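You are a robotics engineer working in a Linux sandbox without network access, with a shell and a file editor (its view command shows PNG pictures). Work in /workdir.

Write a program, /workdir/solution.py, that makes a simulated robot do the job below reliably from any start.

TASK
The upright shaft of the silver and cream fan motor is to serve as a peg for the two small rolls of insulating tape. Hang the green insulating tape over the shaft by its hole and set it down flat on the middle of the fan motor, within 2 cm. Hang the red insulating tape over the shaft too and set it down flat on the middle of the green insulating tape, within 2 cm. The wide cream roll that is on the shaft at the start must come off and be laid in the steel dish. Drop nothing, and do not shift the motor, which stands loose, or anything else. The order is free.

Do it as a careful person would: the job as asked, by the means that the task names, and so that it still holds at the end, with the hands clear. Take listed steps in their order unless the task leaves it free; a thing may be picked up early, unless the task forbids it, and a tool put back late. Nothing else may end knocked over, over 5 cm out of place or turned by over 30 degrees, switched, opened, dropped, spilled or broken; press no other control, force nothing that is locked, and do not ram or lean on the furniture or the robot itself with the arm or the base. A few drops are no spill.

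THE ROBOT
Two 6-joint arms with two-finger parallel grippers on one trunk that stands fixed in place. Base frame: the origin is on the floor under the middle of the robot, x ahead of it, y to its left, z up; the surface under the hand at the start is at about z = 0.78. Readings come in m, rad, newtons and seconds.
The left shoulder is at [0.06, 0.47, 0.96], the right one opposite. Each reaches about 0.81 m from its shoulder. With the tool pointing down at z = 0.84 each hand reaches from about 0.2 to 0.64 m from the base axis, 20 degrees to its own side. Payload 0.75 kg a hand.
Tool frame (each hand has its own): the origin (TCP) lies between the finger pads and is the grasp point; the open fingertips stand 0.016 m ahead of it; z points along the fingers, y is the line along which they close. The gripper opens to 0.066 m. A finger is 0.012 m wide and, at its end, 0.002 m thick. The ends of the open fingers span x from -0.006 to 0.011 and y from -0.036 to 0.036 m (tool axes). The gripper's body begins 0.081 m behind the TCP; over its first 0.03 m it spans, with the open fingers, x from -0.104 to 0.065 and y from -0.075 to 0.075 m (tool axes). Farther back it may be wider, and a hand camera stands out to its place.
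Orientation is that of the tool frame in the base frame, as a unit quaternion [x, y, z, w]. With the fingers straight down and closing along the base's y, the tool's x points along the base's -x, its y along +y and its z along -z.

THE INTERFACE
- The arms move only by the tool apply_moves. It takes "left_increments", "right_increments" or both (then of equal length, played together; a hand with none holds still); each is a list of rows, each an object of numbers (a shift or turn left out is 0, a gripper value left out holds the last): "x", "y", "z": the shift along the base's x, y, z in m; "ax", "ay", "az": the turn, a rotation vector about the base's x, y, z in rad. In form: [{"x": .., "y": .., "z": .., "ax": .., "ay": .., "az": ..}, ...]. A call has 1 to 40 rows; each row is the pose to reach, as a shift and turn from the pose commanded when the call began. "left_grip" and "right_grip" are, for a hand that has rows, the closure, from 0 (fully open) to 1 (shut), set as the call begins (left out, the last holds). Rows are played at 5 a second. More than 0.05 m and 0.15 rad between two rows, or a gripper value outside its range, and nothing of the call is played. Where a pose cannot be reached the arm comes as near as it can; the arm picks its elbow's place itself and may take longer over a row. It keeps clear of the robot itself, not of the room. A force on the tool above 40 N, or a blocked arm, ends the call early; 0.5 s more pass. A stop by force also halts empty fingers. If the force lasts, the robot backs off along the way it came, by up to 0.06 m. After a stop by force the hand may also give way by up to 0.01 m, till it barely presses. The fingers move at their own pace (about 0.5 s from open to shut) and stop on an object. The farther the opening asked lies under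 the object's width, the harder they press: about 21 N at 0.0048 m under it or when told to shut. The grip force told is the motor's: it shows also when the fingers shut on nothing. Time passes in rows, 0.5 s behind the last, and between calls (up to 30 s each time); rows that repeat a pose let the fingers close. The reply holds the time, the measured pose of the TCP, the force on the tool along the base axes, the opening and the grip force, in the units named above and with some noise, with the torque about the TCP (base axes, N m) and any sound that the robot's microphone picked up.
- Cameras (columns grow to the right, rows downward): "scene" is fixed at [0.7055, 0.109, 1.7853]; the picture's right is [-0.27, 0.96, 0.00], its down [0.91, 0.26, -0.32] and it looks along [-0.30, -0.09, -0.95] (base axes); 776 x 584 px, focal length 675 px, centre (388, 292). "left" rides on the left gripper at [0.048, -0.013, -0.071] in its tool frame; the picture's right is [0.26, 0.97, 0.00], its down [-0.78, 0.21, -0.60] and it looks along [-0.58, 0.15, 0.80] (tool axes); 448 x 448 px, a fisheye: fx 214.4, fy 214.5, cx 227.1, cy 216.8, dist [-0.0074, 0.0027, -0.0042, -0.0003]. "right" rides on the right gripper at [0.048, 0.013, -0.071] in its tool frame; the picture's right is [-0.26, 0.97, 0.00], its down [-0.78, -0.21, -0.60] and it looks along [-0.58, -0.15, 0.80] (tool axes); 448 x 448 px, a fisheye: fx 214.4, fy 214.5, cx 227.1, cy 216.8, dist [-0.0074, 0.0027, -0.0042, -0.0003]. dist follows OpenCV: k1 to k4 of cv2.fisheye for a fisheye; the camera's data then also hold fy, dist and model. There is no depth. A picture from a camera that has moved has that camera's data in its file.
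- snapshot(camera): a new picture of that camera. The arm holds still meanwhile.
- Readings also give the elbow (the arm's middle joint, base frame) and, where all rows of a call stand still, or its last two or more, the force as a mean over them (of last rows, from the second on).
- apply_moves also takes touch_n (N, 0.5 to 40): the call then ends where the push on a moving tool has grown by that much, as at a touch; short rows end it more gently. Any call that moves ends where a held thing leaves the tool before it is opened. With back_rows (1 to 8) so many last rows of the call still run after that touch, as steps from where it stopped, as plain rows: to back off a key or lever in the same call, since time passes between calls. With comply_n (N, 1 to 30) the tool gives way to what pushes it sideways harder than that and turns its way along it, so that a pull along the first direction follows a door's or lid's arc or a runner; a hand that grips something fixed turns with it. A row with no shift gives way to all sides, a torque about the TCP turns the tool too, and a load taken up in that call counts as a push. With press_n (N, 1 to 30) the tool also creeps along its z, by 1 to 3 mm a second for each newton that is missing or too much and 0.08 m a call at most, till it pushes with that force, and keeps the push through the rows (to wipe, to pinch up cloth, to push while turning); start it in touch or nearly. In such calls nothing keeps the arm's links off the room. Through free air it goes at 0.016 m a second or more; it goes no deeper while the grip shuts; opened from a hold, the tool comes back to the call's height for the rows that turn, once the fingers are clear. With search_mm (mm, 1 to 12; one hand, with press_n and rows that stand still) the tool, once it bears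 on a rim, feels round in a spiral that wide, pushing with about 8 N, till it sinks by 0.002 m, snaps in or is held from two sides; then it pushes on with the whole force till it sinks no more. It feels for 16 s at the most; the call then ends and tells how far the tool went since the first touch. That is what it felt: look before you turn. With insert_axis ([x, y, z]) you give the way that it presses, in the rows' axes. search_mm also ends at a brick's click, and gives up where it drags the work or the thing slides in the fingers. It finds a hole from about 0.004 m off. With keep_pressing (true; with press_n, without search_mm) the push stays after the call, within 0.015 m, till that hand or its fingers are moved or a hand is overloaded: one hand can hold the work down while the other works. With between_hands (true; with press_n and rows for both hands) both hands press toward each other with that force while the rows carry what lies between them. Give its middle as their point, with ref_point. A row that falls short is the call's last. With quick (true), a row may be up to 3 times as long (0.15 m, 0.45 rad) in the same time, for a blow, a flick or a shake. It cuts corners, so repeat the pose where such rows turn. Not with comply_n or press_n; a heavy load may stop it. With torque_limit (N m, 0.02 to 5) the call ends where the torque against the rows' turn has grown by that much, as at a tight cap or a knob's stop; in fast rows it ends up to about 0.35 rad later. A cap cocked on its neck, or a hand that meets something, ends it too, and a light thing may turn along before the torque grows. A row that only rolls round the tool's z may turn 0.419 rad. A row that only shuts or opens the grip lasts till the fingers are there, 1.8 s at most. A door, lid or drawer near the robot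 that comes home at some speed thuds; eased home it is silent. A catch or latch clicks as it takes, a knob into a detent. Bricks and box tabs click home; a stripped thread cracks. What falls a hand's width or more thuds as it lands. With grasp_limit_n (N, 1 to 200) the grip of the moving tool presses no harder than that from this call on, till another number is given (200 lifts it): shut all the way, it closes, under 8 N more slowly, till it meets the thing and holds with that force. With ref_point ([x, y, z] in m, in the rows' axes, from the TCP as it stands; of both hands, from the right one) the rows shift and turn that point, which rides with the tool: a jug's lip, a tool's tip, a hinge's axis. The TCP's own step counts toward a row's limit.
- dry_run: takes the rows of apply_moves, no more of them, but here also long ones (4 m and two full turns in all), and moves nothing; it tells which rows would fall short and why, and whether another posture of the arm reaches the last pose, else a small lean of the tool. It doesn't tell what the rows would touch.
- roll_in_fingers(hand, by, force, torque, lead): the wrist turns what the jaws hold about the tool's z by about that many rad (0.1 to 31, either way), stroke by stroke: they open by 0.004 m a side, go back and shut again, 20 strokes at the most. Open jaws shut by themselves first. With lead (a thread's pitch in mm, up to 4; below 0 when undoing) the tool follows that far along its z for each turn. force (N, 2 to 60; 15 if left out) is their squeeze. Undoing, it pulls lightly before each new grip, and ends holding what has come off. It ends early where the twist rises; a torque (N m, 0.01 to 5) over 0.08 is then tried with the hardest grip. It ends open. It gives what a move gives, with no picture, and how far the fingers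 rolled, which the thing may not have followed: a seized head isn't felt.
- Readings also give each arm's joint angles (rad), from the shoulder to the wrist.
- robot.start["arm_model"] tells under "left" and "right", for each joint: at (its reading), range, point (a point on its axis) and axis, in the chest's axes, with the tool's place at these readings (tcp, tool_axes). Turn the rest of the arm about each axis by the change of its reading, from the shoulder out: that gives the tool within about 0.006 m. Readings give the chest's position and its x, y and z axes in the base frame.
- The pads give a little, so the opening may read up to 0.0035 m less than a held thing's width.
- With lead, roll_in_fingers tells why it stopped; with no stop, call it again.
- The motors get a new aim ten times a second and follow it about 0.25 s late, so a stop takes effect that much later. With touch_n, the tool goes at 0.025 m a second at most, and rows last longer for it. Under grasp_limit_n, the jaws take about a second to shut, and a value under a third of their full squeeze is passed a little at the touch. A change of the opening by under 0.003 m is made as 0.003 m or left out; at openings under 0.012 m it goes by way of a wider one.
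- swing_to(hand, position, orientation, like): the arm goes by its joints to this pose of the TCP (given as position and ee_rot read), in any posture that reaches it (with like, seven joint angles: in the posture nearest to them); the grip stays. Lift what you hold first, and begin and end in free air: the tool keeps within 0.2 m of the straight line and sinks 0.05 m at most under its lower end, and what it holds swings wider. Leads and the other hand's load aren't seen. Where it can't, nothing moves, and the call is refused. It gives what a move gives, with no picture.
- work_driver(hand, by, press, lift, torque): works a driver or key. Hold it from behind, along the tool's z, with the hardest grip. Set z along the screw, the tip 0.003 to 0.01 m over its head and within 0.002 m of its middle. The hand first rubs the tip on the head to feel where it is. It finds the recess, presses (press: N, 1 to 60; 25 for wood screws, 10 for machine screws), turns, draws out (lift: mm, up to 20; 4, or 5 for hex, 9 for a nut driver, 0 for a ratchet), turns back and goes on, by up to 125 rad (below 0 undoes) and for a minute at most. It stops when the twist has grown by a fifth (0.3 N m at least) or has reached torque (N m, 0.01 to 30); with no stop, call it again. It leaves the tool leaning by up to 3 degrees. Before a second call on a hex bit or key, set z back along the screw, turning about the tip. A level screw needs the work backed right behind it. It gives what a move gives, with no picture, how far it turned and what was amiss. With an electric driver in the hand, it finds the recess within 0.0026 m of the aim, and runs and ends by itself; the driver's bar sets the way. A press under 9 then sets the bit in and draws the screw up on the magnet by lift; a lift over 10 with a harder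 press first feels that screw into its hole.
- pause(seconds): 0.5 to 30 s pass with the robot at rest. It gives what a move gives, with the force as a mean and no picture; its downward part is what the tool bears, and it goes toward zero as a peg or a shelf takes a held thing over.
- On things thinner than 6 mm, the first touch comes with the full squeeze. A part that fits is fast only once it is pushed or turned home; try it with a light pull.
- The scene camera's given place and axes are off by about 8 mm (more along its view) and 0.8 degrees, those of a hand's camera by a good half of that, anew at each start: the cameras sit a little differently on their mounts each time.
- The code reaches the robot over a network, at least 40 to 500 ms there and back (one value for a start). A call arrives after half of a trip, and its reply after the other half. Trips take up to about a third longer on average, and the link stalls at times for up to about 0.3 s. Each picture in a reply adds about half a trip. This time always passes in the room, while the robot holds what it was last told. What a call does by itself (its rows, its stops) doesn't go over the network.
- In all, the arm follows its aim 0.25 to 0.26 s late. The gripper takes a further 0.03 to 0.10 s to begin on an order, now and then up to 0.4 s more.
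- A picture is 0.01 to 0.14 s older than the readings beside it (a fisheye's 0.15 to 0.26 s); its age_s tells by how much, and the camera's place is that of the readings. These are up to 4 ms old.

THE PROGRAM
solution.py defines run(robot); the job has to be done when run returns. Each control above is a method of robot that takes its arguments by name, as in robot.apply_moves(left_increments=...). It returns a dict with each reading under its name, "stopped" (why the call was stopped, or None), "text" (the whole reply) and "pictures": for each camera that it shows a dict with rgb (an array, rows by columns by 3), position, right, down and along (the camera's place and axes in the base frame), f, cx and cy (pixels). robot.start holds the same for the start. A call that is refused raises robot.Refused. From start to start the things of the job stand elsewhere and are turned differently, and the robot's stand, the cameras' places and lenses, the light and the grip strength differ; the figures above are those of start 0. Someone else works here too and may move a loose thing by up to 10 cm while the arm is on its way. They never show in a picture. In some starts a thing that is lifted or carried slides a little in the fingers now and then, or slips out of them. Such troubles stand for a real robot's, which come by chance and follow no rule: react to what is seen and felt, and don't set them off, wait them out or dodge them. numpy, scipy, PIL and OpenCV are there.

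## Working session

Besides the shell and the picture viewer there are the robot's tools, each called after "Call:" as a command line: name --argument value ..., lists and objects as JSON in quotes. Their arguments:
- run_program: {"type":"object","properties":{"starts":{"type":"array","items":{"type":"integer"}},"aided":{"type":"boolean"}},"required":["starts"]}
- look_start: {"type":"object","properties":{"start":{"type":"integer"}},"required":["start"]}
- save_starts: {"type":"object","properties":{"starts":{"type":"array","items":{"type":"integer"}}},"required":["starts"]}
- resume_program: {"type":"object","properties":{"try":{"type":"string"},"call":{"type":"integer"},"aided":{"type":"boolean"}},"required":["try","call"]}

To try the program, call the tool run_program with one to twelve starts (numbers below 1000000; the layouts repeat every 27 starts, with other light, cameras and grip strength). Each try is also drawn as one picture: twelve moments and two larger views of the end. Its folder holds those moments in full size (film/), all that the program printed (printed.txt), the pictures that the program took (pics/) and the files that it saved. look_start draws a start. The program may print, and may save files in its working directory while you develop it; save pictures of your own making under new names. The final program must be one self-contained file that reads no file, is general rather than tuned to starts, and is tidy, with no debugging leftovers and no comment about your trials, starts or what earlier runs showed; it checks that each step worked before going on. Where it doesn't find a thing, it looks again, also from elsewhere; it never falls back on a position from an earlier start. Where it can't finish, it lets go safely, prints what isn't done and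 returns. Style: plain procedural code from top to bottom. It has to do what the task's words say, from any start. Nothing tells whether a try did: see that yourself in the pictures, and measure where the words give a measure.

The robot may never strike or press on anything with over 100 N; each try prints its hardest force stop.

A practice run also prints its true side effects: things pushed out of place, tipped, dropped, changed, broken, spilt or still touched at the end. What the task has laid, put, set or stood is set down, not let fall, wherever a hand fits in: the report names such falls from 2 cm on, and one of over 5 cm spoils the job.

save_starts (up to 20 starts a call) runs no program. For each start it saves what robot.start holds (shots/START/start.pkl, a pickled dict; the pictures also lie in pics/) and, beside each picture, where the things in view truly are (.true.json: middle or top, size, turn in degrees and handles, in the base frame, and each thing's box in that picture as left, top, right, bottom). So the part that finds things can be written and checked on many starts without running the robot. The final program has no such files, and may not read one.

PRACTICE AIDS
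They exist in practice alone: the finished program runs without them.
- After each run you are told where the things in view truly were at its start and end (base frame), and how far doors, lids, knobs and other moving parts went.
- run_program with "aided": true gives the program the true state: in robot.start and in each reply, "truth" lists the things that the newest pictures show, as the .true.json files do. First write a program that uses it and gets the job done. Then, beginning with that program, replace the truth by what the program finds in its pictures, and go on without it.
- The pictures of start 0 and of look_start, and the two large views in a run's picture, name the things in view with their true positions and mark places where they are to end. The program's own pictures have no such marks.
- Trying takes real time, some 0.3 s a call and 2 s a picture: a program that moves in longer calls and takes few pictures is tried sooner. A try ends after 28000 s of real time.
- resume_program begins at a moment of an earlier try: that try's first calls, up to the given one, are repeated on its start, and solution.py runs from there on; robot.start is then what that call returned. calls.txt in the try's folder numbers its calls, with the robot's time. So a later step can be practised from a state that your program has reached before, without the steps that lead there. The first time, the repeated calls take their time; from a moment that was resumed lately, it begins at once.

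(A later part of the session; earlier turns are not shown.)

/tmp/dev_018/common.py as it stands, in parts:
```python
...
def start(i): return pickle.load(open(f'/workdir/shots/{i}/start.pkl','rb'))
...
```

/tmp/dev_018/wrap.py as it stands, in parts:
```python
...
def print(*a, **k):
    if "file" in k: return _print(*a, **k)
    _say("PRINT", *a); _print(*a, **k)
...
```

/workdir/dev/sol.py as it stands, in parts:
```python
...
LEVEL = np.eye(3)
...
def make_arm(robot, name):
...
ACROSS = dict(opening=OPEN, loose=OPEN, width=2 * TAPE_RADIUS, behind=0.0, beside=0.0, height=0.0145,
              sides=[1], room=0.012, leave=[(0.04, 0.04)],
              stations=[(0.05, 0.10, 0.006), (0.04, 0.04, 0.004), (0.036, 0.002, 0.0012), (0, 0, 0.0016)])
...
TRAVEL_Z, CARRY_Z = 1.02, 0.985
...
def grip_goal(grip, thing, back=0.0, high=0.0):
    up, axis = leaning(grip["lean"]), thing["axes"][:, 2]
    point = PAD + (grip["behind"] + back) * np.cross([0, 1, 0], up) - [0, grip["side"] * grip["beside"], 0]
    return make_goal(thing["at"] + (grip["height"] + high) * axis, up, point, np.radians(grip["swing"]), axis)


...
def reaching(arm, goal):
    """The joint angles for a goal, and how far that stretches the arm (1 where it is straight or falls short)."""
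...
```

Call:
run_program --starts '[69,70,71,72,73,74,75,76,77,78,79,80]' --aided true

```text
start 69: the program ran to its end; ended at 222 s after 141 calls; force stops 0; side effects: none; picture: runs/022_start69/film.png
truly, at the start (base frame, m): masking tape middle [0.5, 0.05, 0.864], turned -90.0 degrees; screw dish top [0.636, 0.229, 0.796], turned 89.0 degrees; insulating tape middle [0.382, -0.186, 0.789], turned 65.0 degrees; ceiling fan motor middle [0.5, 0.05, 0.821], turned -90.0 degrees; insulating tape middle [0.556, -0.123, 0.789], turned 83.0 degrees; fan motor shaft middle [0.5, 0.05, 0.911], turned to -0.0 degrees (shut 0.0, open 360.0); steel parts dish middle [0.636, 0.229, 0.803], turned 89.0 degrees
truly, at the end (base frame, m): masking tape middle [0.634, 0.227, 0.808], turned -79.0 degrees; screw dish top [0.636, 0.229, 0.796], turned 89.0 degrees; insulating tape middle [0.501, 0.051, 0.872], turned 43.0 degrees; ceiling fan motor middle [0.5, 0.05, 0.821], turned -90.0 degrees; insulating tape middle [0.502, 0.052, 0.891], turned 97.0 degrees; test socket switch middle [0.673, -0.723, 0.834], turned to -9.0 degrees (shut -9.0, open 9.0)
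truly, parts that move: fan motor shaft turns from 0 (shut) to 360 (open) degrees: -0 at the start, -0 to -0 on the way, -0 at the end; test socket switch turns from -9 (shut) to 9 (open) degrees: -9 at the start, -9 to -9 on the way, -9 at the end; steel terminal screw turns from 0 (shut) to 1080 (open) degrees: 0 at the start, 0 to 0 on the way, 0 at the end; brass terminal screw turns from 0 (shut) to 1080 (open) degrees: 360 at the start, 360 to 360 on the way, 360 at the end; bit case lid turns from 0 (shut) to 165 (open) degrees: -0 at the start, -0 to -0 on the way, -0 at the end
Done: the cream roll lies in the dish, the green tape on the motor and the red tape on the green one.

start 70: the program ran to its end; ended at 176 s after 137 calls; force stops 0; side effects: none; picture: runs/022_start70/film.png
truly, at the start (base frame, m): masking tape middle [0.5, 0.05, 0.864], turned -90.0 degrees; screw dish top [0.652, 0.286, 0.796], turned -139.0 degrees; insulating tape middle [0.373, -0.159, 0.789], turned 117.0 degrees; ceiling fan motor middle [0.5, 0.05, 0.821], turned -90.0 degrees; insulating tape middle [0.547, -0.127, 0.789], turned -136.0 degrees; fan motor shaft middle [0.5, 0.05, 0.911], turned to -0.0 degrees (shut 0.0, open 360.0); steel parts dish middle [0.652, 0.286, 0.803], turned -139.0 degrees
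truly, at the end (base frame, m): masking tape middle [0.65, 0.284, 0.808], turned -73.0 degrees; screw dish top [0.652, 0.286, 0.796], turned -139.0 degrees; insulating tape middle [0.5, 0.052, 0.872], turned 98.0 degrees; ceiling fan motor middle [0.5, 0.05, 0.821], turned -90.0 degrees; insulating tape middle [0.501, 0.052, 0.891], turned -121.0 degrees; test socket switch middle [0.673, -0.723, 0.834], turned to -9.0 degrees (shut -9.0, open 9.0)
truly, parts that move: fan motor shaft turns from 0 (shut) to 360 (open) degrees: -0 at the start, -0 to -0 on the way, -0 at the end; test socket switch turns from -9 (shut) to 9 (open) degrees: -9 at the start, -9 to -9 on the way, -9 at the end; steel terminal screw turns from 0 (shut) to 1080 (open) degrees: 0 at the start, 0 to 0 on the way, 0 at the end; brass terminal screw turns from 0 (shut) to 1080 (open) degrees: 360 at the start, 360 to 360 on the way, 360 at the end; bit case lid turns from 0 (shut) to 165 (open) degrees: -0 at the start, -0 to -0 on the way, -0 at the end; large fibre router front antenna turns from 4 (shut) to 95 (open) degrees: 4.4 at the start, 4.4 to 4.4 on the way, 4.4 at the end; pliers handle turns from 0 (shut) to 32 (open) degrees: 0 at the start, 0 to 0 on the way, 0 at the end
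Done: the cream roll lies in the dish, the green tape on the motor and the red tape on the green one.

start 71: the program ran to its end; ended at 175 s after 131 calls; force stops 0; side effects: none; picture: runs/022_start71/film.png
truly, at the start (base frame, m): masking tape middle [0.45, 0.0, 0.864], turned -90.0 degrees; screw dish top [0.623, 0.325, 0.796], turned 68.0 degrees; insulating tape middle [0.388, -0.159, 0.789], turned 171.0 degrees; ceiling fan motor middle [0.45, 0.0, 0.821], turned -90.0 degrees; insulating tape middle [0.496, -0.14, 0.789], turned -153.0 degrees; fan motor shaft middle [0.45, 0.0, 0.911], turned to -0.0 degrees (shut 0.0, open 360.0); steel parts dish middle [0.623, 0.325, 0.803], turned 68.0 degrees
truly, at the end (base frame, m): masking tape middle [0.62, 0.322, 0.808], turned -60.0 degrees; screw dish top [0.623, 0.325, 0.796], turned 68.0 degrees; insulating tape middle [0.452, 0.0, 0.872], turned 178.0 degrees; ceiling fan motor middle [0.45, 0.0, 0.821], turned -90.0 degrees; insulating tape middle [0.451, 0.001, 0.891], turned -142.0 degrees; steel parts dish middle [0.623, 0.325, 0.803], turned 68.0 degrees; test socket switch middle [0.623, -0.773, 0.834], turned to -9.0 degrees (shut -9.0, open 9.0)
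truly, parts that move: fan motor shaft turns from 0 (shut) to 360 (open) degrees: -0 at the start, -0 to -0 on the way, 0 at the end; test socket switch turns from -9 (shut) to 9 (open) degrees: -9 at the start, -9 to -9 on the way, -9 at the end; steel terminal screw turns from 0 (shut) to 1080 (open) degrees: 0 at the start, 0 to 0 on the way, 0 at the end; brass terminal screw turns from 0 (shut) to 1080 (open) degrees: 360 at the start, 360 to 360 on the way, 360 at the end; bit case lid turns from 0 (shut) to 165 (open) degrees: -0 at the start, -0 to -0 on the way, -0 at the end; large fibre router front antenna turns from 4 (shut) to 95 (open) degrees: 4.4 at the start, 4.4 to 4.4 on the way, 4.4 at the end; pliers handle turns from 0 (shut) to 32 (open) degrees: 0 at the start, 0 to 0 on the way, 0 at the end
Done: the cream roll lies in the dish, the green tape on the motor and the red tape on the green one.

start 72: the program ran to its end; ended at 217 s after 154 calls; force stops 0; side effects: none; picture: runs/022_start72/film.png
truly, at the start (base frame, m): masking tape middle [0.45, 0.1, 0.864], turned -90.0 degrees; screw dish top [0.606, 0.334, 0.796], turned -46.0 degrees; insulating tape middle [0.385, -0.147, 0.789], turned 60.0 degrees; ceiling fan motor middle [0.45, 0.1, 0.821], turned -90.0 degrees; insulating tape middle [0.491, -0.079, 0.789], turned -162.0 degrees; fan motor shaft middle [0.45, 0.1, 0.911], turned to -0.0 degrees (shut 0.0, open 360.0); steel parts dish middle [0.606, 0.334, 0.803], turned -46.0 degrees
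truly, at the end (base frame, m): masking tape middle [0.603, 0.332, 0.808], turned -66.0 degrees; screw dish top [0.606, 0.334, 0.796], turned -46.0 degrees; insulating tape middle [0.451, 0.102, 0.872], turned 42.0 degrees; ceiling fan motor middle [0.45, 0.1, 0.821], turned -90.0 degrees; insulating tape middle [0.452, 0.103, 0.891], turned -144.0 degrees; test socket switch middle [0.623, -0.673, 0.834], turned to -9.0 degrees (shut -9.0, open 9.0); steel parts dish middle [0.606, 0.334, 0.803], turned -46.0 degrees; router supply switch middle [0.623, -0.735, 0.834], turned to -9.0 degrees (shut -9.0, open 9.0)
truly, parts that move: fan motor shaft turns from 0 (shut) to 360 (open) degrees: -0 at the start, -0 to -0 on the way, -0 at the end; test socket switch turns from -9 (shut) to 9 (open) degrees: -9 at the start, -9 to -9 on the way, -9 at the end; router supply switch turns from -9 (shut) to 9 (open) degrees: -9 at the start, -9 to -9 on the way, -9 at the end; test lamp switch turns from -9 (shut) to 9 (open) degrees: -9 at the start, -9 to -9 on the way, -9 at the end; steel terminal screw turns from 0 (shut) to 1080 (open) degrees: 0 at the start, 0 to 0 on the way, 0 at the end; brass terminal screw turns from 0 (shut) to 1080 (open) degrees: 360 at the start, 360 to 360 on the way, 360 at the end; bit case lid turns from 0 (shut) to 165 (open) degrees: -0 at the start, -0 to -0 on the way, -0 at the end; large fibre router front antenna turns from 4 (shut) to 95 (open) degrees: 4.4 at the start, 4.4 to 4.4 on the way, 4.4 at the end
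Done: the cream roll lies in the dish, the green tape on the motor and the red tape on the green one.

start 73: the program ran to its end; ended at 241 s after 148 calls; force stops 0; side effects: none; picture: runs/022_start73/film.png
truly, at the start (base frame, m): masking tape middle [0.45, 0.0, 0.864], turned -90.0 degrees; screw dish top [0.641, 0.232, 0.796], turned -171.0 degrees; insulating tape middle [0.395, -0.232, 0.789], turned 62.0 degrees; ceiling fan motor middle [0.45, 0.0, 0.821], turned -90.0 degrees; insulating tape middle [0.489, -0.147, 0.789], turned -72.0 degrees; fan motor shaft middle [0.45, 0.0, 0.911], turned to -0.0 degrees (shut 0.0, open 360.0)
truly, at the end (base frame, m): masking tape middle [0.64, 0.231, 0.808], turned -71.0 degrees; screw dish top [0.641, 0.232, 0.796], turned -171.0 degrees; insulating tape middle [0.448, 0.001, 0.872], turned 82.0 degrees; ceiling fan motor middle [0.45, 0.0, 0.821], turned -90.0 degrees; insulating tape middle [0.451, 0.001, 0.891], turned -55.0 degrees; test socket switch middle [0.623, -0.773, 0.834], turned to -9.0 degrees (shut -9.0, open 9.0)
truly, parts that move: fan motor shaft turns from 0 (shut) to 360 (open) degrees: -0 at the start, -0 to -0 on the way, 0 at the end; test socket switch turns from -9 (shut) to 9 (open) degrees: -9 at the start, -9 to -9 on the way, -9 at the end; steel terminal screw turns from 0 (shut) to 1080 (open) degrees: 0 at the start, 0 to 0 on the way, 0 at the end; brass terminal screw turns from 0 (shut) to 1080 (open) degrees: 360 at the start, 360 to 360 on the way, 360 at the end; skirt's neutral contact slides from 0 (shut) to 2 (open) mm: -0 at the start, -0 to -0 on the way, -0 at the end; bit case lid turns from 0 (shut) to 165 (open) degrees: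 -0 at the start, -0 to -0 on the way, -0 at the end; skirt's live contact slides from 0 (shut) to 2 (open) mm: -0 at the start, -0 to -0 on the way, -0 at the end; large fibre router front antenna turns from 4 (shut) to 95 (open) degrees: 4.4 at the start, 4.4 to 4.4 on the way, 4.4 at the end
Done: the cream roll lies in the dish, the green tape on the motor and the red tape on the green one.

start 74: the program ran to its end; ended at 212 s after 157 calls; force stops 0; side effects: none; picture: runs/022_start74/film.png
truly, at the start (base frame, m): masking tape middle [0.5, 0.1, 0.864], turned -90.0 degrees; screw dish top [0.64, 0.37, 0.796], turned -173.0 degrees; insulating tape middle [0.445, -0.117, 0.789], turned -81.0 degrees; ceiling fan motor middle [0.5, 0.1, 0.821], turned -90.0 degrees; insulating tape middle [0.535, -0.061, 0.789], turned 10.0 degrees; fan motor shaft middle [0.5, 0.1, 0.911], turned to -0.0 degrees (shut 0.0, open 360.0); steel parts dish middle [0.64, 0.37, 0.803], turned -173.0 degrees
truly, at the end (base frame, m): masking tape middle [0.639, 0.367, 0.808], turned -69.0 degrees; screw dish top [0.64, 0.37, 0.796], turned -173.0 degrees; insulating tape middle [0.501, 0.102, 0.872], turned -72.0 degrees; ceiling fan motor middle [0.5, 0.1, 0.821], turned -90.0 degrees; insulating tape middle [0.502, 0.1, 0.891], turned 20.0 degrees; steel parts dish middle [0.64, 0.37, 0.803], turned -173.0 degrees; test socket switch middle [0.673, -0.673, 0.834], turned to -9.0 degrees (shut -9.0, open 9.0)
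truly, parts that move: fan motor shaft turns from 0 (shut) to 360 (open) degrees: -0 at the start, -0 to -0 on the way, 0 at the end; test socket switch turns from -9 (shut) to 9 (open) degrees: -9 at the start, -9 to -9 on the way, -9 at the end; steel terminal screw turns from 0 (shut) to 1080 (open) degrees: 0 at the start, 0 to 0 on the way, 0 at the end; brass terminal screw turns from 0 (shut) to 1080 (open) degrees: 360 at the start, 360 to 360 on the way, 360 at the end; skirt's neutral contact slides from 0 (shut) to 2 (open) mm: -0 at the start, -0 to -0 on the way, -0 at the end; bit case lid turns from 0 (shut) to 165 (open) degrees: -0 at the start, -0 to -0 on the way, -0 at the end; pliers handle turns from 0 (shut) to 32 (open) degrees: 0 at the start, 0 to 0 on the way, 0 at the end
Done: the cream roll lies in the dish, the green tape on the motor and the red tape on the green one.

start 75: the program ran to its end; ended at 262 s after 166 calls; force stops 0; side effects: none; picture: runs/022_start75/film.png
truly, at the start (base frame, m): masking tape middle [0.45, 0.1, 0.864], turned -90.0 degrees; screw dish top [0.588, 0.4, 0.796], turned 97.0 degrees; insulating tape middle [0.383, -0.186, 0.789], turned 85.0 degrees; ceiling fan motor middle [0.45, 0.1, 0.821], turned -90.0 degrees; insulating tape middle [0.488, -0.051, 0.789], turned -178.0 degrees; fan motor shaft middle [0.45, 0.1, 0.911], turned to -0.0 degrees (shut 0.0, open 360.0)
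truly, at the end (base frame, m): masking tape middle [0.587, 0.399, 0.808], turned -61.0 degrees; screw dish top [0.588, 0.4, 0.796], turned 97.0 degrees; insulating tape middle [0.452, 0.101, 0.872], turned 75.0 degrees; ceiling fan motor middle [0.45, 0.1, 0.821], turned -90.0 degrees; insulating tape middle [0.452, 0.102, 0.891], turned -167.0 degrees; steel parts dish middle [0.588, 0.4, 0.803], turned 97.0 degrees; test socket switch middle [0.623, -0.673, 0.834], turned to -9.0 degrees (shut -9.0, open 9.0); router supply switch middle [0.623, -0.735, 0.834], turned to -9.0 degrees (shut -9.0, open 9.0); fan motor shaft middle [0.45, 0.1, 0.911], turned to 0.0 degrees (shut 0.0, open 360.0)
truly, parts that move: fan motor shaft turns from 0 (shut) to 360 (open) degrees: -0 at the start, -0 to -0 on the way, 0 at the end; test socket switch turns from -9 (shut) to 9 (open) degrees: -9 at the start, -9 to -9 on the way, -9 at the end; router supply switch turns from -9 (shut) to 9 (open) degrees: -9 at the start, -9 to -9 on the way, -9 at the end; steel terminal screw turns from 0 (shut) to 1080 (open) degrees: 0 at the start, 0 to 0 on the way, 0 at the end; brass terminal screw turns from 0 (shut) to 1080 (open) degrees: 360 at the start, 360 to 360 on the way, 360 at the end; bit case lid turns from 0 (shut) to 165 (open) degrees: -0 at the start, -0 to -0 on the way, -0 at the end; large fibre router front antenna turns from 4 (shut) to 95 (open) degrees: 4.4 at the start, 4.4 to 4.4 on the way, 4.4 at the end; pliers handle turns from 0 (shut) to 32 (open) degrees: 0 at the start, 0 to 0 on the way, 0 at the end
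Done: the cream roll lies in the dish, the green tape on the motor and the red tape on the green one.

start 76: the program ran to its end; ended at 220 s after 135 calls; force stops 0; side effects: none; picture: runs/022_start76/film.png
truly, at the start (base frame, m): masking tape middle [0.45, 0.1, 0.864], turned -90.0 degrees; screw dish top [0.601, 0.406, 0.796], turned -50.0 degrees; insulating tape middle [0.362, -0.125, 0.789], turned 27.0 degrees; ceiling fan motor middle [0.45, 0.1, 0.821], turned -90.0 degrees; insulating tape middle [0.472, -0.103, 0.789], turned 97.0 degrees; fan motor shaft middle [0.45, 0.1, 0.911], turned to -0.0 degrees (shut 0.0, open 360.0); steel parts dish middle [0.601, 0.406, 0.803], turned -50.0 degrees
truly, at the end (base frame, m): masking tape middle [0.6, 0.404, 0.808], turned -59.0 degrees; screw dish top [0.601, 0.406, 0.796], turned -50.0 degrees; insulating tape middle [0.453, 0.101, 0.872], turned 10.0 degrees; ceiling fan motor middle [0.45, 0.1, 0.821], turned -90.0 degrees; insulating tape middle [0.452, 0.103, 0.891], turned 110.0 degrees; steel parts dish middle [0.601, 0.406, 0.803], turned -50.0 degrees; test socket switch middle [0.623, -0.673, 0.834], turned to -9.0 degrees (shut -9.0, open 9.0); router supply switch middle [0.623, -0.735, 0.834], turned to -9.0 degrees (shut -9.0, open 9.0)
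truly, parts that move: fan motor shaft turns from 0 (shut) to 360 (open) degrees: -0 at the start, -0 to -0 on the way, 0 at the end; test socket switch turns from -9 (shut) to 9 (open) degrees: -9 at the start, -9 to -9 on the way, -9 at the end; router supply switch turns from -9 (shut) to 9 (open) degrees: -9 at the start, -9 to -9 on the way, -9 at the end; steel terminal screw turns from 0 (shut) to 1080 (open) degrees: 0 at the start, 0 to 0 on the way, 0 at the end; brass terminal screw turns from 0 (shut) to 1080 (open) degrees: 360 at the start, 360 to 360 on the way, 360 at the end; bit case lid turns from 0 (shut) to 165 (open) degrees: -0 at the start, -0 to -0 on the way, -0 at the end; large fibre router front antenna turns from 4 (shut) to 95 (open) degrees: 4.4 at the start, 4.4 to 4.4 on the way, 4.4 at the end
Done: the cream roll lies in the dish, the green tape on the motor and the red tape on the green one.

start 77: the program ran to its end; ended at 176 s after 128 calls; force stops 0; side effects: none; picture: runs/022_start77/film.png
truly, at the start (base frame, m): masking tape middle [0.5, 0.0, 0.864], turned -90.0 degrees; screw dish top [0.66, 0.226, 0.796], turned -145.0 degrees; insulating tape middle [0.399, -0.232, 0.789], turned -120.0 degrees; ceiling fan motor middle [0.5, 0.0, 0.821], turned -90.0 degrees; insulating tape middle [0.529, -0.206, 0.789], turned 117.0 degrees; fan motor shaft middle [0.5, 0.0, 0.911], turned to -0.0 degrees (shut 0.0, open 360.0)
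truly, at the end (base frame, m): masking tape middle [0.659, 0.226, 0.808], turned -71.0 degrees; screw dish top [0.66, 0.226, 0.796], turned -145.0 degrees; insulating tape middle [0.502, 0.0, 0.872], turned -119.0 degrees; ceiling fan motor middle [0.5, 0.0, 0.821], turned -90.0 degrees; insulating tape middle [0.502, 0.002, 0.891], turned 135.0 degrees
truly, parts that move: fan motor shaft turns from 0 (shut) to 360 (open) degrees: -0 at the start, -0 to -0 on the way, -0 at the end; steel terminal screw turns from 0 (shut) to 1080 (open) degrees: 0 at the start, 0 to 0 on the way, 0 at the end; brass terminal screw turns from 0 (shut) to 1080 (open) degrees: 360 at the start, 360 to 360 on the way, 360 at the end; bit case lid turns from 0 (shut) to 165 (open) degrees: -0 at the start, -0 to -0 on the way, -0 at the end; large fibre router front antenna turns from 4 (shut) to 95 (open) degrees: 4.4 at the start, 4.4 to 4.4 on the way, 4.4 at the end; pliers handle turns from 0 (shut) to 32 (open) degrees: 0 at the start, 0 to 0 on the way, 0 at the end
Done: the cream roll lies in the dish, the green tape on the motor and the red tape on the green one.

start 78: the program ran to its end; ended at 288 s after 155 calls; force stops 0; side effects: none; picture: runs/022_start78/film.png
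truly, at the start (base frame, m): masking tape middle [0.4, 0.05, 0.864], turned -90.0 degrees; screw dish top [0.55, 0.358, 0.796], turned 72.0 degrees; insulating tape middle [0.377, -0.273, 0.789], turned -44.0 degrees; ceiling fan motor middle [0.4, 0.05, 0.821], turned -90.0 degrees; insulating tape middle [0.423, -0.163, 0.789], turned -45.0 degrees; fan motor shaft middle [0.4, 0.05, 0.911], turned to -0.0 degrees (shut 0.0, open 360.0); steel parts dish middle [0.55, 0.358, 0.803], turned 72.0 degrees
truly, at the end (base frame, m): masking tape middle [0.55, 0.356, 0.808], turned -64.0 degrees; screw dish top [0.55, 0.358, 0.796], turned 72.0 degrees; insulating tape middle [0.401, 0.051, 0.872], turned -107.0 degrees; ceiling fan motor middle [0.4, 0.05, 0.821], turned -90.0 degrees; insulating tape middle [0.402, 0.051, 0.891], turned -27.0 degrees; steel parts dish middle [0.55, 0.358, 0.803], turned 72.0 degrees; test socket switch middle [0.573, -0.723, 0.834], turned to -9.0 degrees (shut -9.0, open 9.0); router supply switch middle [0.573, -0.785, 0.834], turned to -9.0 degrees (shut -9.0, open 9.0)
truly, parts that move: fan motor shaft turns from 0 (shut) to 360 (open) degrees: -0 at the start, -0 to -0 on the way, 0 at the end; test socket switch turns from -9 (shut) to 9 (open) degrees: -9 at the start, -9 to -9 on the way, -9 at the end; router supply switch turns from -9 (shut) to 9 (open) degrees: -9 at the start, -9 to -9 on the way, -9 at the end; steel terminal screw turns from 0 (shut) to 1080 (open) degrees: 0 at the start, 0 to 0 on the way, 0 at the end; brass terminal screw turns from 0 (shut) to 1080 (open) degrees: 360 at the start, 360 to 360 on the way, 360 at the end; bit case lid turns from 0 (shut) to 165 (open) degrees: -0 at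 the start, -0 to -0 on the way, -0 at the end; large fibre router front antenna turns from 4 (shut) to 95 (open) degrees: 4.4 at the start, 4.4 to 4.4 on the way, 4.4 at the end; pliers handle turns from 0 (shut) to 32 (open) degrees: 0 at the start, 0 to 0 on the way, 0 at the end
Starting the step afresh, because the green tape is no longer where it was.
Done: the cream roll lies in the dish, the green tape on the motor and the red tape on the green one.

start 79: the program ran to its end; ended at 228 s after 103 calls; force stops 0; side effects: none; picture: runs/022_start79/film.png
truly, at the start (base frame, m): masking tape middle [0.5, 0.1, 0.864], turned -90.0 degrees; screw dish top [0.668, 0.324, 0.796], turned -22.0 degrees; insulating tape middle [0.441, -0.127, 0.789], turned -39.0 degrees; ceiling fan motor middle [0.5, 0.1, 0.821], turned -90.0 degrees; insulating tape middle [0.542, -0.047, 0.789], turned -80.0 degrees; fan motor shaft middle [0.5, 0.1, 0.911], turned to -0.0 degrees (shut 0.0, open 360.0); steel parts dish middle [0.668, 0.324, 0.803], turned -22.0 degrees
truly, at the end (base frame, m): masking tape middle [0.666, 0.322, 0.808], turned -74.0 degrees; screw dish top [0.668, 0.324, 0.796], turned -22.0 degrees; insulating tape middle [0.503, 0.101, 0.872], turned -20.0 degrees; ceiling fan motor middle [0.5, 0.1, 0.821], turned -90.0 degrees; insulating tape middle [0.542, -0.047, 0.789], turned -80.0 degrees; test socket switch middle [0.673, -0.673, 0.834], turned to -9.0 degrees (shut -9.0, open 9.0); steel parts dish middle [0.668, 0.324, 0.803], turned -22.0 degrees
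truly, parts that move: fan motor shaft turns from 0 (shut) to 360 (open) degrees: -0 at the start, -0 to -0 on the way, 0 at the end; test socket switch turns from -9 (shut) to 9 (open) degrees: -9 at the start, -9 to -9 on the way, -9 at the end; router supply switch turns from -9 (shut) to 9 (open) degrees: -9 at the start, -9 to -9 on the way, -9 at the end; steel terminal screw turns from 0 (shut) to 1080 (open) degrees: 0 at the start, 0 to 0 on the way, 0 at the end; brass terminal screw turns from 0 (shut) to 1080 (open) degrees: 360 at the start, 360 to 360 on the way, 360 at the end; skirt's neutral contact slides from 0 (shut) to 2 (open) mm: -0 at the start, -0 to -0 on the way, -0 at the end; bit case lid turns from 0 (shut) to 165 (open) degrees: -0 at the start, -0 to -0 on the way, -0 at the end
Starting the step afresh, because no hand can take it where it lies.
Starting the step afresh, because no hand can take it where it lies.
Starting the step afresh, because no hand can take it where it lies.
Starting the step afresh, because no hand can take it where it lies.
Starting the step afresh, because no hand can take it where it lies.
Starting the step afresh, because no hand can take it where it lies.
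Starting the step afresh, because no hand can take it where it lies.
Starting the step afresh, because no hand can take it where it lies.
Starting the step afresh, because no hand can take it where it lies.
Starting the step afresh, because no hand can take it where it lies.
Starting the step afresh, because no hand can take it where it lies.
Starting the step afresh, because no hand can take it where it lies.
Not done: the red tape does not lie on the green one, over the shaft.

start 80: the program ran to its end; ended at 281 s after 188 calls; force stops 0; side effects: none; picture: runs/022_start80/film.png
truly, at the start (base frame, m): masking tape middle [0.5, 0.05, 0.864], turned -90.0 degrees; screw dish top [0.655, 0.327, 0.796], turned 18.0 degrees; insulating tape middle [0.388, -0.161, 0.789], turned 157.0 degrees; ceiling fan motor middle [0.5, 0.05, 0.821], turned -90.0 degrees; insulating tape middle [0.551, -0.099, 0.789], turned 102.0 degrees; fan motor shaft middle [0.5, 0.05, 0.911], turned to -0.0 degrees (shut 0.0, open 360.0); steel parts dish middle [0.655, 0.327, 0.803], turned 18.0 degrees
truly, at the end (base frame, m): masking tape middle [0.653, 0.327, 0.808], turned -128.0 degrees; screw dish top [0.655, 0.327, 0.796], turned 17.0 degrees; insulating tape middle [0.5, 0.051, 0.872], turned 140.0 degrees; ceiling fan motor middle [0.5, 0.05, 0.821], turned -90.0 degrees; insulating tape middle [0.499, 0.052, 0.891], turned 114.0 degrees; steel parts dish middle [0.655, 0.327, 0.803], turned 17.0 degrees; test socket switch middle [0.673, -0.723, 0.834], turned to -9.0 degrees (shut -9.0, open 9.0)
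truly, parts that move: fan motor shaft turns from 0 (shut) to 360 (open) degrees: -0 at the start, -0 to -0 on the way, -0 at the end; test socket switch turns from -9 (shut) to 9 (open) degrees: -9 at the start, -9 to -9 on the way, -9 at the end; steel terminal screw turns from 0 (shut) to 1080 (open) degrees: 0 at the start, 0 to 0 on the way, 0 at the end; brass terminal screw turns from 0 (shut) to 1080 (open) degrees: 360 at the start, 360 to 360 on the way, 360 at the end; bit case lid turns from 0 (shut) to 165 (open) degrees: -0 at the start, -0 to -0 on the way, -0 at the end; large fibre router front antenna turns from 4 (shut) to 95 (open) degrees: 4.4 at the start, 4.4 to 4.4 on the way, 4.4 at the end; pliers handle turns from 0 (shut) to 32 (open) degrees: 0 at the start, 0 to 0 on the way, 0 at the end
Starting the step afresh, because the arm was stopped in row 7 (left hand): the held thing left the tool; the commanded pose is now the measured one.
Starting the step afresh, because the arm was stopped in row 5 (left hand): the held thing left the tool; the commanded pose is now the measured one.
Done: the cream roll lies in the dish, the green tape on the motor and the red tape on the green one.
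```

```bash
cd /workdir; python dev/summ.py 022 | cut -c1-330; grep -v "none d  tool $" runs/022_start79/log.txt | awk '/no hand can/&&!f{f=NR} {a[NR]=$0} END{for(i=f-14;i<f+10;i++)print a[i]}' | cut -c1-200; grep "mount\|GRIP" runs/022_start79/log.txt;  grep offsets runs/022_start79/log.txt | tail -3
```

```text
022_start69 141 calls l36/0 r48/35 r48/0 | low hc0.56#33 | slides 
022_start70 137 calls l36/0 r48/35 r48/0 | low  | slides 
022_start71 131 calls l36/0 r36/0 r36/0 | low hc0.51#16 hf0.56#70 | slides 
022_start72 154 calls l36/0 r52/35 r52/0 | low hc0.50#16 hf0.51#89 hg0.54#59 hr0.59#6 | slides 
022_start73 148 calls l36/0 r36/0 r36/0 | low hc0.50#23 | slides 
022_start74 157 calls l36/0 r52/0 r52/0 | low hc0.50#13 hf0.55#57 | slides 
022_start75 166 calls l36/0 r52/35 r52/0 | low hf0.52#57 | slides 
022_start76 135 calls l36/0 r48/35 r48/0 | low hc0.56#36 hg0.54#61 sf0.60#94 | slides 
022_start77 128 calls l36/0 r36/0 r36/0 | low hc0.57#13 | slides 
022_start78 155 calls l36/0 r36/50 [57 A: the green tape is no longer where it was.] r36/105 r36/0 | low hc0.56#32 hr0.53#100 | slides 
022_start79 103 calls l36/0 l52/0 [92 A: no hand can take it where it lies.] [93 A: no hand can take it where it lies.] [94 A: no hand can take it where it lies.] [95 A: no hand can take it where it lies.] [96 A: no hand can take it where it lies.] [97 A: no hand can take it where it lies.] [98 A: no hand can take it where it li
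022_start80 188 calls l36/0 [27 A: the arm was stopped in row 7 (left hand): the held thing left the t] l36/0 [46 A: the arm was stopped in row 5 (left hand): the held thing left the t] l36/0 r44/0 r52/35 r52/0 | low hc0.51#66 hg0.52#32 hr0.61#31 | slides 
  85  129.6   truth [('insulat', (0.503, 0.101, 0.872), 0)]
  86  132.0 gap 0.066 -> 0.066
  87  134.1 move l [479.7 132.7 914.4] miss [-1.4  0.4 -0.7] [ 0.  -0.1] n 1 q [0.67, 0.28, 1.97, 0.03, -0.02, 0.01]
  88  135.2 move l [478.3 133.1 913.7] miss [-0.1  0.2  0. ] [-0. -0.] n 1 q [0.67, 0.28, 1.98, 0.03, -0.02, 0.01]
  89  135.2   #46 find green tape m0.96 at [510.2 105.2 862.3] tilt [-0.3  0.4] sd [0.5 0.3 0.2 0.3 0.3] d [ 0.8 -0.7 -0.2] tool [19.6 -1.9 71.8]
  89  135.2   #47 find fan motor m0.72 at [508.  104.4 852.1] tilt [-0.3  0.2] sd [0.3 0.2 0.2 0.2 0.2] d [-1.5 -1.5  0.2] tool [28.4 -4.  76.9]
  90  138.0 move l [ 478.6  132.9 1000. ] miss [ 1.3 -0.  -0.9] [0.2 0.2] n 1 q [0.67, 0.14, 1.85, 0.09, 0.25, -0.05]
  92  139.7   #48 find red tape m0.91 at [549.5 -36.7 776.4] tilt [ 0.4 -0.6] sd [0.8 1.1 4.7 0.9 0.9] d [ 99.5 -36.7 -53.6] tool 
  92  139.7   #49 find green tape m0.85 at [509.8 112.5 862.4] tilt [-0.5  0.3] sd [0.6 0.5 4.2 0.9 0.9] d [ 59.8 112.5  32.4] tool 
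  92  139.7   #50 find cream roll m0.86 at [670.6 334.2 812.7] tilt [-0.3 -0.1] sd [1.  0.6 2.9 0.8 0.8] d [220.6 334.2 -17.3] tool 
  92  139.7   #51 find fan motor m0.87 at [506.4 112.2 856.6] tilt [-0.6  0.5] sd [0.4 0.3 3.1 0.5 0.7] d [ 56.4 112.2   4.6] tool 
  92  139.7   #52 find fan motor m0.85 at [506.4 112.2 856.9] tilt [-0.6  0.5] sd [0.4 0.3 3.1 0.5 0.7] d [-0.1 -0.1 -0.6] tool 
  92  139.7   #53 find steel dish m0.81 at [668.1 335.1 810.3] tilt [-0.2 -1. ] sd [1.3 0.7 3.2 0.7 0.8] d [218.1 335.1  28.3] tool 
  92  139.7   #54 find steel dish m0.81 at [668.2 335.  810.3] tilt [-0.2 -1. ] sd [1.2 0.7 3.1 0.7 0.8] d [-0.  -0.  -0.1] tool 
  92  139.7 PRINT Starting the step afresh, because no hand can take it where it lies.
  93  139.7   #55 find red tape m0.91 at [549.6 -36.8 776.1] tilt [ 0.5 -0.5] sd [0.8 1.1 4.7 0.9 0.9] d [ 99.6 -36.8 -53.9] tool 
  93  139.7   #56 find green tape m0.86 at [509.8 112.5 862.5] tilt [-0.5  0.3] sd [0.6 0.5 4.3 1.  0.9] d [ 59.8 112.5  32.5] tool 
  93  139.7   #57 find cream roll m0.86 at [670.6 334.2 812.8] tilt [-0.3 -0.2] sd [1.  0.6 2.9 0.8 0.8] d [220.6 334.2 -17.2] tool 
  93  139.7   #58 find fan motor m0.87 at [506.4 112.1 856.5] tilt [-0.6  0.6] sd [0.4 0.3 3.1 0.5 0.7] d [ 56.4 112.1   4.5] tool 
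  93  139.7   #59 find fan motor m0.87 at [506.4 112.2 856.7] tilt [-0.6  0.6] sd [0.4 0.3 3.  0.5 0.7] d [-0. -0.  0.] tool 
  93  139.7   #60 find steel dish m0.80 at [668.2 335.1 810.1] tilt [-0.2 -1. ] sd [1.3 0.7 3.2 0.7 0.8] d [218.2 335.1  28.1] tool 
  93  139.7   #61 find steel dish m0.81 at [667.9 335.  810.7] tilt [-0.1 -1. ] sd [1.2 0.7 3.1 0.7 0.8] d [-0.2 -0.   0.4] tool 
  93  139.7 PRINT Starting the step afresh, because no hand can take it where it lies.
  94  139.7   #62 find red tape m0.91 at [549.5 -36.7 776.5] tilt [ 0.5 -0.5] sd [0.8 1.1 4.7 0.9 0.9] d [ 99.5 -36.7 -53.5] tool 
   2    2.6 mount True [-0.8  0.9 -0.7] [ 0.1  0.1 -0.1]
   4    6.1 mount True [ 1.1 -6.5  7.6] [ 0.  -0.1 -0. ]
   5    6.1 GRIP left {'lean': 36, 'swing': 0, 'side': 1} cpu 0.1
  51   73.8 GRIP left {'lean': 52, 'swing': 0, 'side': 1} cpu 0.6
  76  119.9      offsets [ 0.4  0.6 -1.  -2.1 -0.3 -1.1] -> [510.  105.1 852.1] [0.1 0. ]
  78  122.1      offsets [ 0.4  0.6 -1.  -2.1 -0.3 -1. ] -> [510.7 104.9 852. ] [-0.  -0.1]
  81  125.6      offsets [ 0.4  0.3 -0.6 -2.3 -0.3 -0.5] -> [509.4 105.9 851.9] [-0.1 -0. ]
```

```bash
cd /workdir; cat /tmp/t.py; cat /tmp/v.py | head -40
```

```text
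import sys,time; sys.path.insert(0,'/workdir/dev')
import common, sol
from sol import *
np.set_printoptions(precision=3,suppress=True,linewidth=200)
for i in range(27):
    class R: start=common.start(i)
    arms=[make_arm(R,'left'),make_arm(R,'right')]
    T=common.truth(i); g=lambda n:[np.array(o['centre']) for o in T if o['name']==n]
    tapes=sorted(g('insulating tape'),key=lambda p:p[0])
    motor=dict(shape=MOTOR,at=flat(g('ceiling fan motor')[0])+MOTOR_Z*UP); dish=dict(shape=DISH,at=flat([np.array(o.get('centre',o.get('top'))) for o in T if 'dish' in o['name']][0])+DISH_Z*UP)
    tp=[dict(shape=GREEN,at=flat(t)+TABLE_Z*UP) for t in tapes]
    t0=time.time(); out=[]
    def ch(*a):
        try:
            arm,grip=choose_grip(arms,*a)
            room=room_on_the_way(arm,grip,a[1],a[3])
            return (arm['name'][0],grip['lean'],grip['swing'],grip['side'],round(room*1000))
        except Trouble as e: return 'NONE'
    out.append(ch(BY_WALL,dict(at=motor["at"],axes=LEVEL),dish['at']+DISH_FLOOR*UP,tp+[dish,motor]))
    for k,t in enumerate(tp): out.append((t['at'][:2].round(3).tolist(),ch(ACROSS,dict(t,axes=LEVEL),motor['at']+0.01*UP,[motor,dish]+[o for o in tp if o is not t])))
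    print(i,motor['at'][:2],out,'%.1f'%(time.time()-t0),flush=True)
import sys; sys.path.insert(0,'/workdir/dev')
import show, sol, numpy as np
from mont import mont
out=sys.argv[1]; cols=int(sys.argv[2]); ims=[]; labs=[]
for a in sys.argv[3:]:
    run,ids=a.split(':'); R=show.load(run)
    for i in map(int,ids.split(',')):
        r=R[i]; f=r['fit']
        if not f:
            sh={'green tape':sol.GREEN,'red tape':sol.RED,'cream roll':sol.ROLL,'steel dish':sol.DISH,'fan motor':sol.MOTOR}[r['name']]
            f=dict(shape=sh,at=r['args'][0],axes=r['args'][1])
        ims.append(show.draw(show.view(run,r),[f],r['others'],size=150 if 'tool' in r['view'] else 75)); labs.append('%s %d %s %.2f'%(run[9:],i,r['name'],f.get('match',0)))
mont(ims,cols,out,labs)
```

```bash
cd /workdir; cat > /tmp/mv.py <<'EOF'
import glob,re,ast,numpy as np
for d in sorted(glob.glob('/workdir/runs/0[12]*_start*')):
    try: L=open(d+'/log.txt').read().split('\n')
    except: continue
    first={}; out=[]
    gaps=0
    for l in L:
        if ' truth ' in l:
            for n,c,t in ast.literal_eval(l.split('truth')[1].strip()):
                c=np.array(c)
                if n=='insulat' and c[2]<0.7895:
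                    first.setdefault(n,[])
                    if len(first[n])<2 and all(np.linalg.norm(c-p)>0.02 for p in first[n]): first[n].append(c)
                    elif all(np.linalg.norm(c-p)>0.02 for p in first[n]): out.append((l.split()[0],n,c[:2].tolist(),[p[:2].tolist() for p in first[n][:2]])); first[n].append(c)
                elif n in('ceiling','steel p'):
                    if n not in first: first[n]=c
                    elif np.linalg.norm(c-first[n])>0.02: out.append((l.split()[0],n,c[:2].tolist(),first[n][:2].tolist())); first[n]=c
    if out: print(d.split('/')[-1],out)
EOF
python /tmp/mv.py; ls runs | wc -l
```

```text
012_start5 [('8', 'insulat', [0.525, -0.143], [[0.426, -0.237], [0.543, -0.088]])]
014_start0 [('104', 'insulat', [0.486, -0.066], [[0.425, -0.264], [0.5, -0.122]])]
014_start1 [('52', 'insulat', [0.375, -0.201], [[0.309, -0.15], [0.504, -0.106]])]
014_start12 [('50', 'insulat', [0.316, -0.285], [[0.265, -0.228], [0.422, -0.159]])]
015_start10 [('51', 'insulat', [0.327, -0.276], [[0.384, -0.31], [0.486, -0.134]])]
015_start2 [('55', 'insulat', [0.37, -0.254], [[0.312, -0.182], [0.498, -0.158]])]
015_start20 [('75', 'insulat', [0.522, -0.144], [[0.445, -0.117], [0.535, -0.061]])]
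015_start21 [('153', 'insulat', [0.322, -0.164], [[0.383, -0.186], [0.488, -0.051]])]
016_start22 [('51', 'insulat', [0.329, -0.206], [[0.362, -0.125], [0.472, -0.103]])]
016_start5 [('118', 'insulat', [0.541, -0.048], [[0.426, -0.237], [0.543, -0.088]])]
016_start8 [('95', 'insulat', [0.381, -0.194], [[0.375, -0.136], [0.485, -0.079]])]
017_start23 [('53', 'insulat', [0.401, -0.283], [[0.399, -0.232], [0.529, -0.206]]), ('155', 'insulat', [0.498, -0.225], [[0.399, -0.232], [0.529, -0.206]])]
017_start30 [('51', 'insulat', [0.385, -0.304], [[0.368, -0.218], [0.471, -0.124]])]
017_start31 [('53', 'insulat', [0.274, -0.263], [[0.365, -0.246], [0.453, -0.088]])]
017_start32 [('117', 'insulat', [0.403, -0.313], [[0.426, -0.237], [0.543, -0.088]])]
017_start33 [('55', 'insulat', [0.341, -0.154], [[0.328, -0.064], [0.495, -0.043]])]
018_start23 [('56', 'insulat', [0.441, -0.291], [[0.399, -0.232], [0.529, -0.206]])]
018_start28 [('57', 'insulat', [0.345, -0.197], [[0.309, -0.15], [0.504, -0.106]])]
018_start35 [('52', 'insulat', [0.393, -0.062], [[0.375, -0.136], [0.485, -0.079]])]
019_start28 [('112', 'insulat', [0.412, -0.14], [[0.309, -0.15], [0.504, -0.106]])]
019_start35 [('52', 'insulat', [0.338, -0.066], [[0.375, -0.136], [0.485, -0.079]])]
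019_start62 [('207', 'steel p', [0.607, 0.254], [0.593, 0.239]), ('252', 'steel p', [0.621, 0.271], [0.607, 0.254])]
019_start8 [('72', 'insulat', [0.41, -0.137], [[0.375, -0.136], [0.485, -0.079]])]
020_start28 [('71', 'insulat', [0.408, -0.154], [[0.309, -0.15], [0.504, -0.106]])]
021_start57 [('57', 'insulat', [0.346, -0.283], [[0.368, -0.218], [0.471, -0.124]])]
021_start65 [('57', 'insulat', [0.406, -0.227], [[0.375, -0.148], [0.489, -0.091]])]
021_start66 [('54', 'insulat', [0.3, -0.283], [[0.265, -0.228], [0.422, -0.159]])]
022_start78 [('57', 'insulat', [0.307, -0.276], [[0.377, -0.273], [0.423, -0.163]])]
110
```

```bash
cd /workdir; cat > /tmp/t2.py <<'EOF'
import sys,time; sys.path.insert(0,'/workdir/dev')
import common, sol
from sol import *
np.set_printoptions(precision=3,suppress=True,linewidth=200)
class R: start=common.start(25)
arms=[make_arm(R,'left'),make_arm(R,'right')]
print(arms[1]['shoulder'],arms[1]['wrist'],arms[1]['limits'].T)
for arm,at in ((arms[1],[.5,.1]),(arms[1],[.506,.112]),(arms[1],[.515,.12]),(arms[0],[.542,-.047]),(arms[0],[.55,-.036])):
    for z in (CARRY_Z,0.8815,0.78):
        o=[]
        for lean in (44,48,52,56,60,64):
            q,s=reaching(arm,grip_goal(dict(ACROSS,side=1,lean=lean,swing=0),dict(at=np.array(at+[z]),axes=LEVEL)))
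            o.append('%d: %.3f e%.2f'%(lean,s,q[2]))
        print(arm['name'],at,z,' | '.join(o))
EOF
python /tmp/t2.py; python /tmp/t.py 2>&1 | cut -c1-170
```

```text
[ 0.06 -0.47  0.96] [-0.   0.  -0.2] [[-2.954 -1.715  0.135 -2.954 -1.733 -2.954]
 [ 2.954  1.122  3.007  2.954  2.099  2.954]]
right [0.5, 0.1] 0.985 44: 1.000 e0.13 | 48: 0.985 e0.54 | 52: 0.965 e0.73 | 56: 0.946 e0.86 | 60: 0.928 e0.96 | 64: 0.911 e1.04
right [0.5, 0.1] 0.8815 44: 0.967 e0.71 | 48: 0.948 e0.85 | 52: 0.930 e0.95 | 56: 0.913 e1.03 | 60: 0.899 e1.10 | 64: 0.886 e1.16
right [0.5, 0.1] 0.78 44: 0.956 e0.79 | 48: 0.940 e0.89 | 52: 0.925 e0.97 | 56: 0.912 e1.04 | 60: 0.901 e1.09 | 64: 0.892 e1.13
right [0.506, 0.112] 0.985 44: 1.000 e0.44 | 48: 1.000 e0.13 | 52: 0.986 e0.53 | 56: 0.967 e0.71 | 60: 0.949 e0.84 | 64: 0.933 e0.93
right [0.506, 0.112] 0.8815 44: 0.988 e0.50 | 48: 0.969 e0.69 | 52: 0.951 e0.82 | 56: 0.935 e0.92 | 60: 0.920 e1.00 | 64: 0.907 e1.06
right [0.506, 0.112] 0.78 44: 1.000 e0.64 | 48: 0.961 e0.75 | 52: 0.947 e0.85 | 56: 0.934 e0.93 | 60: 0.923 e0.99 | 64: 0.913 e1.03
right [0.515, 0.12] 0.985 44: 1.000 e0.44 | 48: 1.000 e0.45 | 52: 1.000 e0.13 | 56: 0.986 e0.53 | 60: 0.968 e0.70 | 64: 0.952 e0.82
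right [0.515, 0.12] 0.8815 44: 1.000 e0.13 | 48: 0.988 e0.50 | 52: 0.971 e0.68 | 56: 0.954 e0.80 | 60: 0.940 e0.89 | 64: 0.927 e0.97
right [0.515, 0.12] 0.78 44: 1.000 e0.52 | 48: 1.000 e0.63 | 52: 1.000 e0.73 | 56: 1.000 e0.81 | 60: 0.942 e0.88 | 64: 0.933 e0.93
left [0.542, -0.047] 0.985 44: 0.986 e0.52 | 48: 0.965 e0.72 | 52: 0.945 e0.86 | 56: 0.926 e0.97 | 60: 0.908 e1.06 | 64: 0.891 e1.14
left [0.542, -0.047] 0.8815 44: 0.946 e0.86 | 48: 0.927 e0.97 | 52: 0.909 e1.06 | 56: 0.892 e1.13 | 60: 0.878 e1.20 | 64: 0.865 e1.25
left [0.542, -0.047] 0.78 44: 0.935 e0.92 | 48: 0.919 e1.01 | 52: 0.904 e1.08 | 56: 0.891 e1.14 | 60: 0.880 e1.19 | 64: 0.871 e1.22
left [0.55, -0.036] 0.985 44: 0.983 e0.57 | 48: 0.961 e0.75 | 52: 0.941 e0.89 | 56: 0.922 e0.99 | 60: 0.904 e1.08 | 64: 0.887 e1.16
left [0.55, -0.036] 0.8815 44: 0.942 e0.88 | 48: 0.923 e0.99 | 52: 0.905 e1.08 | 56: 0.888 e1.15 | 60: 0.873 e1.21 | 64: 0.860 e1.26
left [0.55, -0.036] 0.78 44: 0.931 e0.94 | 48: 0.915 e1.03 | 52: 0.900 e1.10 | 56: 0.887 e1.16 | 60: 0.876 e1.20 | 64: 0.867 e1.24
0 [0.45 0.05] [('l', 36, 0, 1, 7), ([0.425, -0.264], ('r', 40, 0, 1, 24)), ([0.5, -0.122], ('r', 40, 0, 1, 17))] 0.3
1 [0.45 0.05] [('l', 36, 0, 1, 7), ([0.309, -0.15], ('r', 40, 70, 1, 19)), ([0.504, -0.106], ('r', 40, 0, 1, 34))] 0.6
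2 [0.45 0.05] [('l', 36, 0, 1, 7), ([0.312, -0.182], ('r', 40, 70, 1, 13)), ([0.498, -0.158], ('r', 40, 0, 1, 39))] 0.6
3 [0.45 0.05] [('l', 36, 0, 1, 7), ([0.368, -0.218], ('r', 40, 35, 1, 15)), ([0.471, -0.124], ('r', 36, 0, 1, 16))] 0.5
4 [0.4  0.05] [('l', 36, 0, 1, 7), ([0.365, -0.246], ('r', 32, 35, 1, 15)), ([0.453, -0.088], ('r', 36, 0, 1, 18))] 0.5
5 [0.5  0.05] [('l', 36, 0, 1, 7), ([0.426, -0.237], ('r', 44, 0, 1, 17)), ([0.543, -0.088], ('r', 48, 0, 1, 12))] 0.5
6 [0.45 0.1 ] [('l', 36, 0, 1, 7), ([0.328, -0.064], ('r', 48, 50, 1, 21)), ([0.495, -0.043], ('r', 48, 0, 1, 30))] 0.6
7 [0.45 0.1 ] [('l', 36, 0, 1, 7), ([0.347, -0.116], ('r', 48, 50, 1, 26)), ([0.497, -0.082], ('r', 48, 0, 1, 12))] 0.6
8 [0.45 0.05] [('l', 36, 0, 1, 7), ([0.375, -0.136], ('r', 36, 0, 1, 12)), ([0.485, -0.079], ('r', 40, 35, 1, 17))] 0.5
9 [0.45 0.05] [('l', 36, 0, 1, 7), ([0.341, -0.175], ('r', 40, 50, 1, 13)), ([0.505, -0.095], ('r', 40, 0, 1, 19))] 0.5
10 [0.45 0.  ] [('l', 36, 0, 1, 7), ([0.384, -0.31], ('r', 32, 0, 1, 12)), ([0.486, -0.134], ('r', 40, 0, 1, 12))] 0.6
11 [0.45 0.05] [('l', 36, 0, 1, 7), ([0.375, -0.148], ('r', 40, 35, 1, 33)), ([0.489, -0.091], ('r', 36, 0, 1, 15))] 0.5
12 [0.4  0.05] [('l', 36, 0, 1, 7), ([0.265, -0.228], ('r', 44, 120, 1, 13)), ([0.422, -0.159], ('r', 36, 0, 1, 22))] 1.0
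13 [0.45 0.1 ] [('l', 36, 0, 1, 7), ([0.326, -0.185], ('r', 48, 70, 1, 20)), ([0.503, -0.067], ('r', 48, 0, 1, 30))] 0.6
14 [0.4 0. ] [('l', 36, 0, 1, 7), ([0.328, -0.287], ('r', 36, 90, 1, 30)), ([0.445, -0.18], ('r', 36, 0, 1, 16))] 0.8
15 [0.5  0.05] [('l', 36, 0, 1, 7), ([0.382, -0.186], ('r', 48, 35, 1, 27)), ([0.556, -0.123], ('r', 44, 0, 1, 16))] 0.6
16 [0.5  0.05] [('l', 36, 0, 1, 7), ([0.373, -0.159], ('r', 48, 35, 1, 23)), ([0.547, -0.127], ('r', 48, 0, 1, 18))] 0.5
17 [0.45 0.  ] [('l', 36, 0, 1, 7), ([0.388, -0.159], ('r', 36, 0, 1, 23)), ([0.496, -0.14], ('r', 36, 0, 1, 14))] 0.5
18 [0.45 0.1 ] [('l', 36, 0, 1, 7), ([0.385, -0.147], ('r', 48, 35, 1, 36)), ([0.491, -0.079], ('r', 44, 35, 1, 15))] 0.6
19 [0.45 0.  ] [('l', 36, 0, 1, 7), ([0.395, -0.232], ('r', 36, 0, 1, 20)), ([0.489, -0.147], ('r', 36, 0, 1, 14))] 0.3
20 [0.5 0.1] [('l', 36, 0, 1, 7), ([0.445, -0.117], ('r', 52, 0, 1, 35)), ([0.535, -0.061], ('r', 52, 70, 1, 10))] 1.7
21 [0.45 0.1 ] [('l', 36, 0, 1, 7), ([0.383, -0.186], ('r', 48, 35, 1, 28)), ([0.488, -0.051], ('r', 52, -35, 1, 13))] 0.7
22 [0.45 0.1 ] [('l', 36, 0, 1, 7), ([0.362, -0.125], ('r', 48, 35, 1, 20)), ([0.472, -0.103], ('r', 48, 35, 1, 12))] 0.6
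23 [0.5 0. ] [('l', 36, 0, 1, 7), ([0.399, -0.232], ('r', 36, 0, 1, 23)), ([0.529, -0.206], ('r', 36, 0, 1, 16))] 0.6
24 [0.4  0.05] [('l', 36, 0, 1, 7), ([0.377, -0.273], ('r', 36, 35, 1, 19)), ([0.423, -0.163], ('r', 36, 0, 1, 16))] 0.4
25 [0.5 0.1] [('l', 36, 0, 1, 7), ([0.441, -0.127], ('r', 52, 0, 1, 30)), ([0.542, -0.047], ('r', 52, 70, 1, 18))] 0.7
26 [0.5  0.05] [('l', 36, 0, 1, 7), ([0.388, -0.161], ('r', 40, 0, 1, 13)), ([0.551, -0.099], ('r', 40, 0, 1, 16))] 0.6
```

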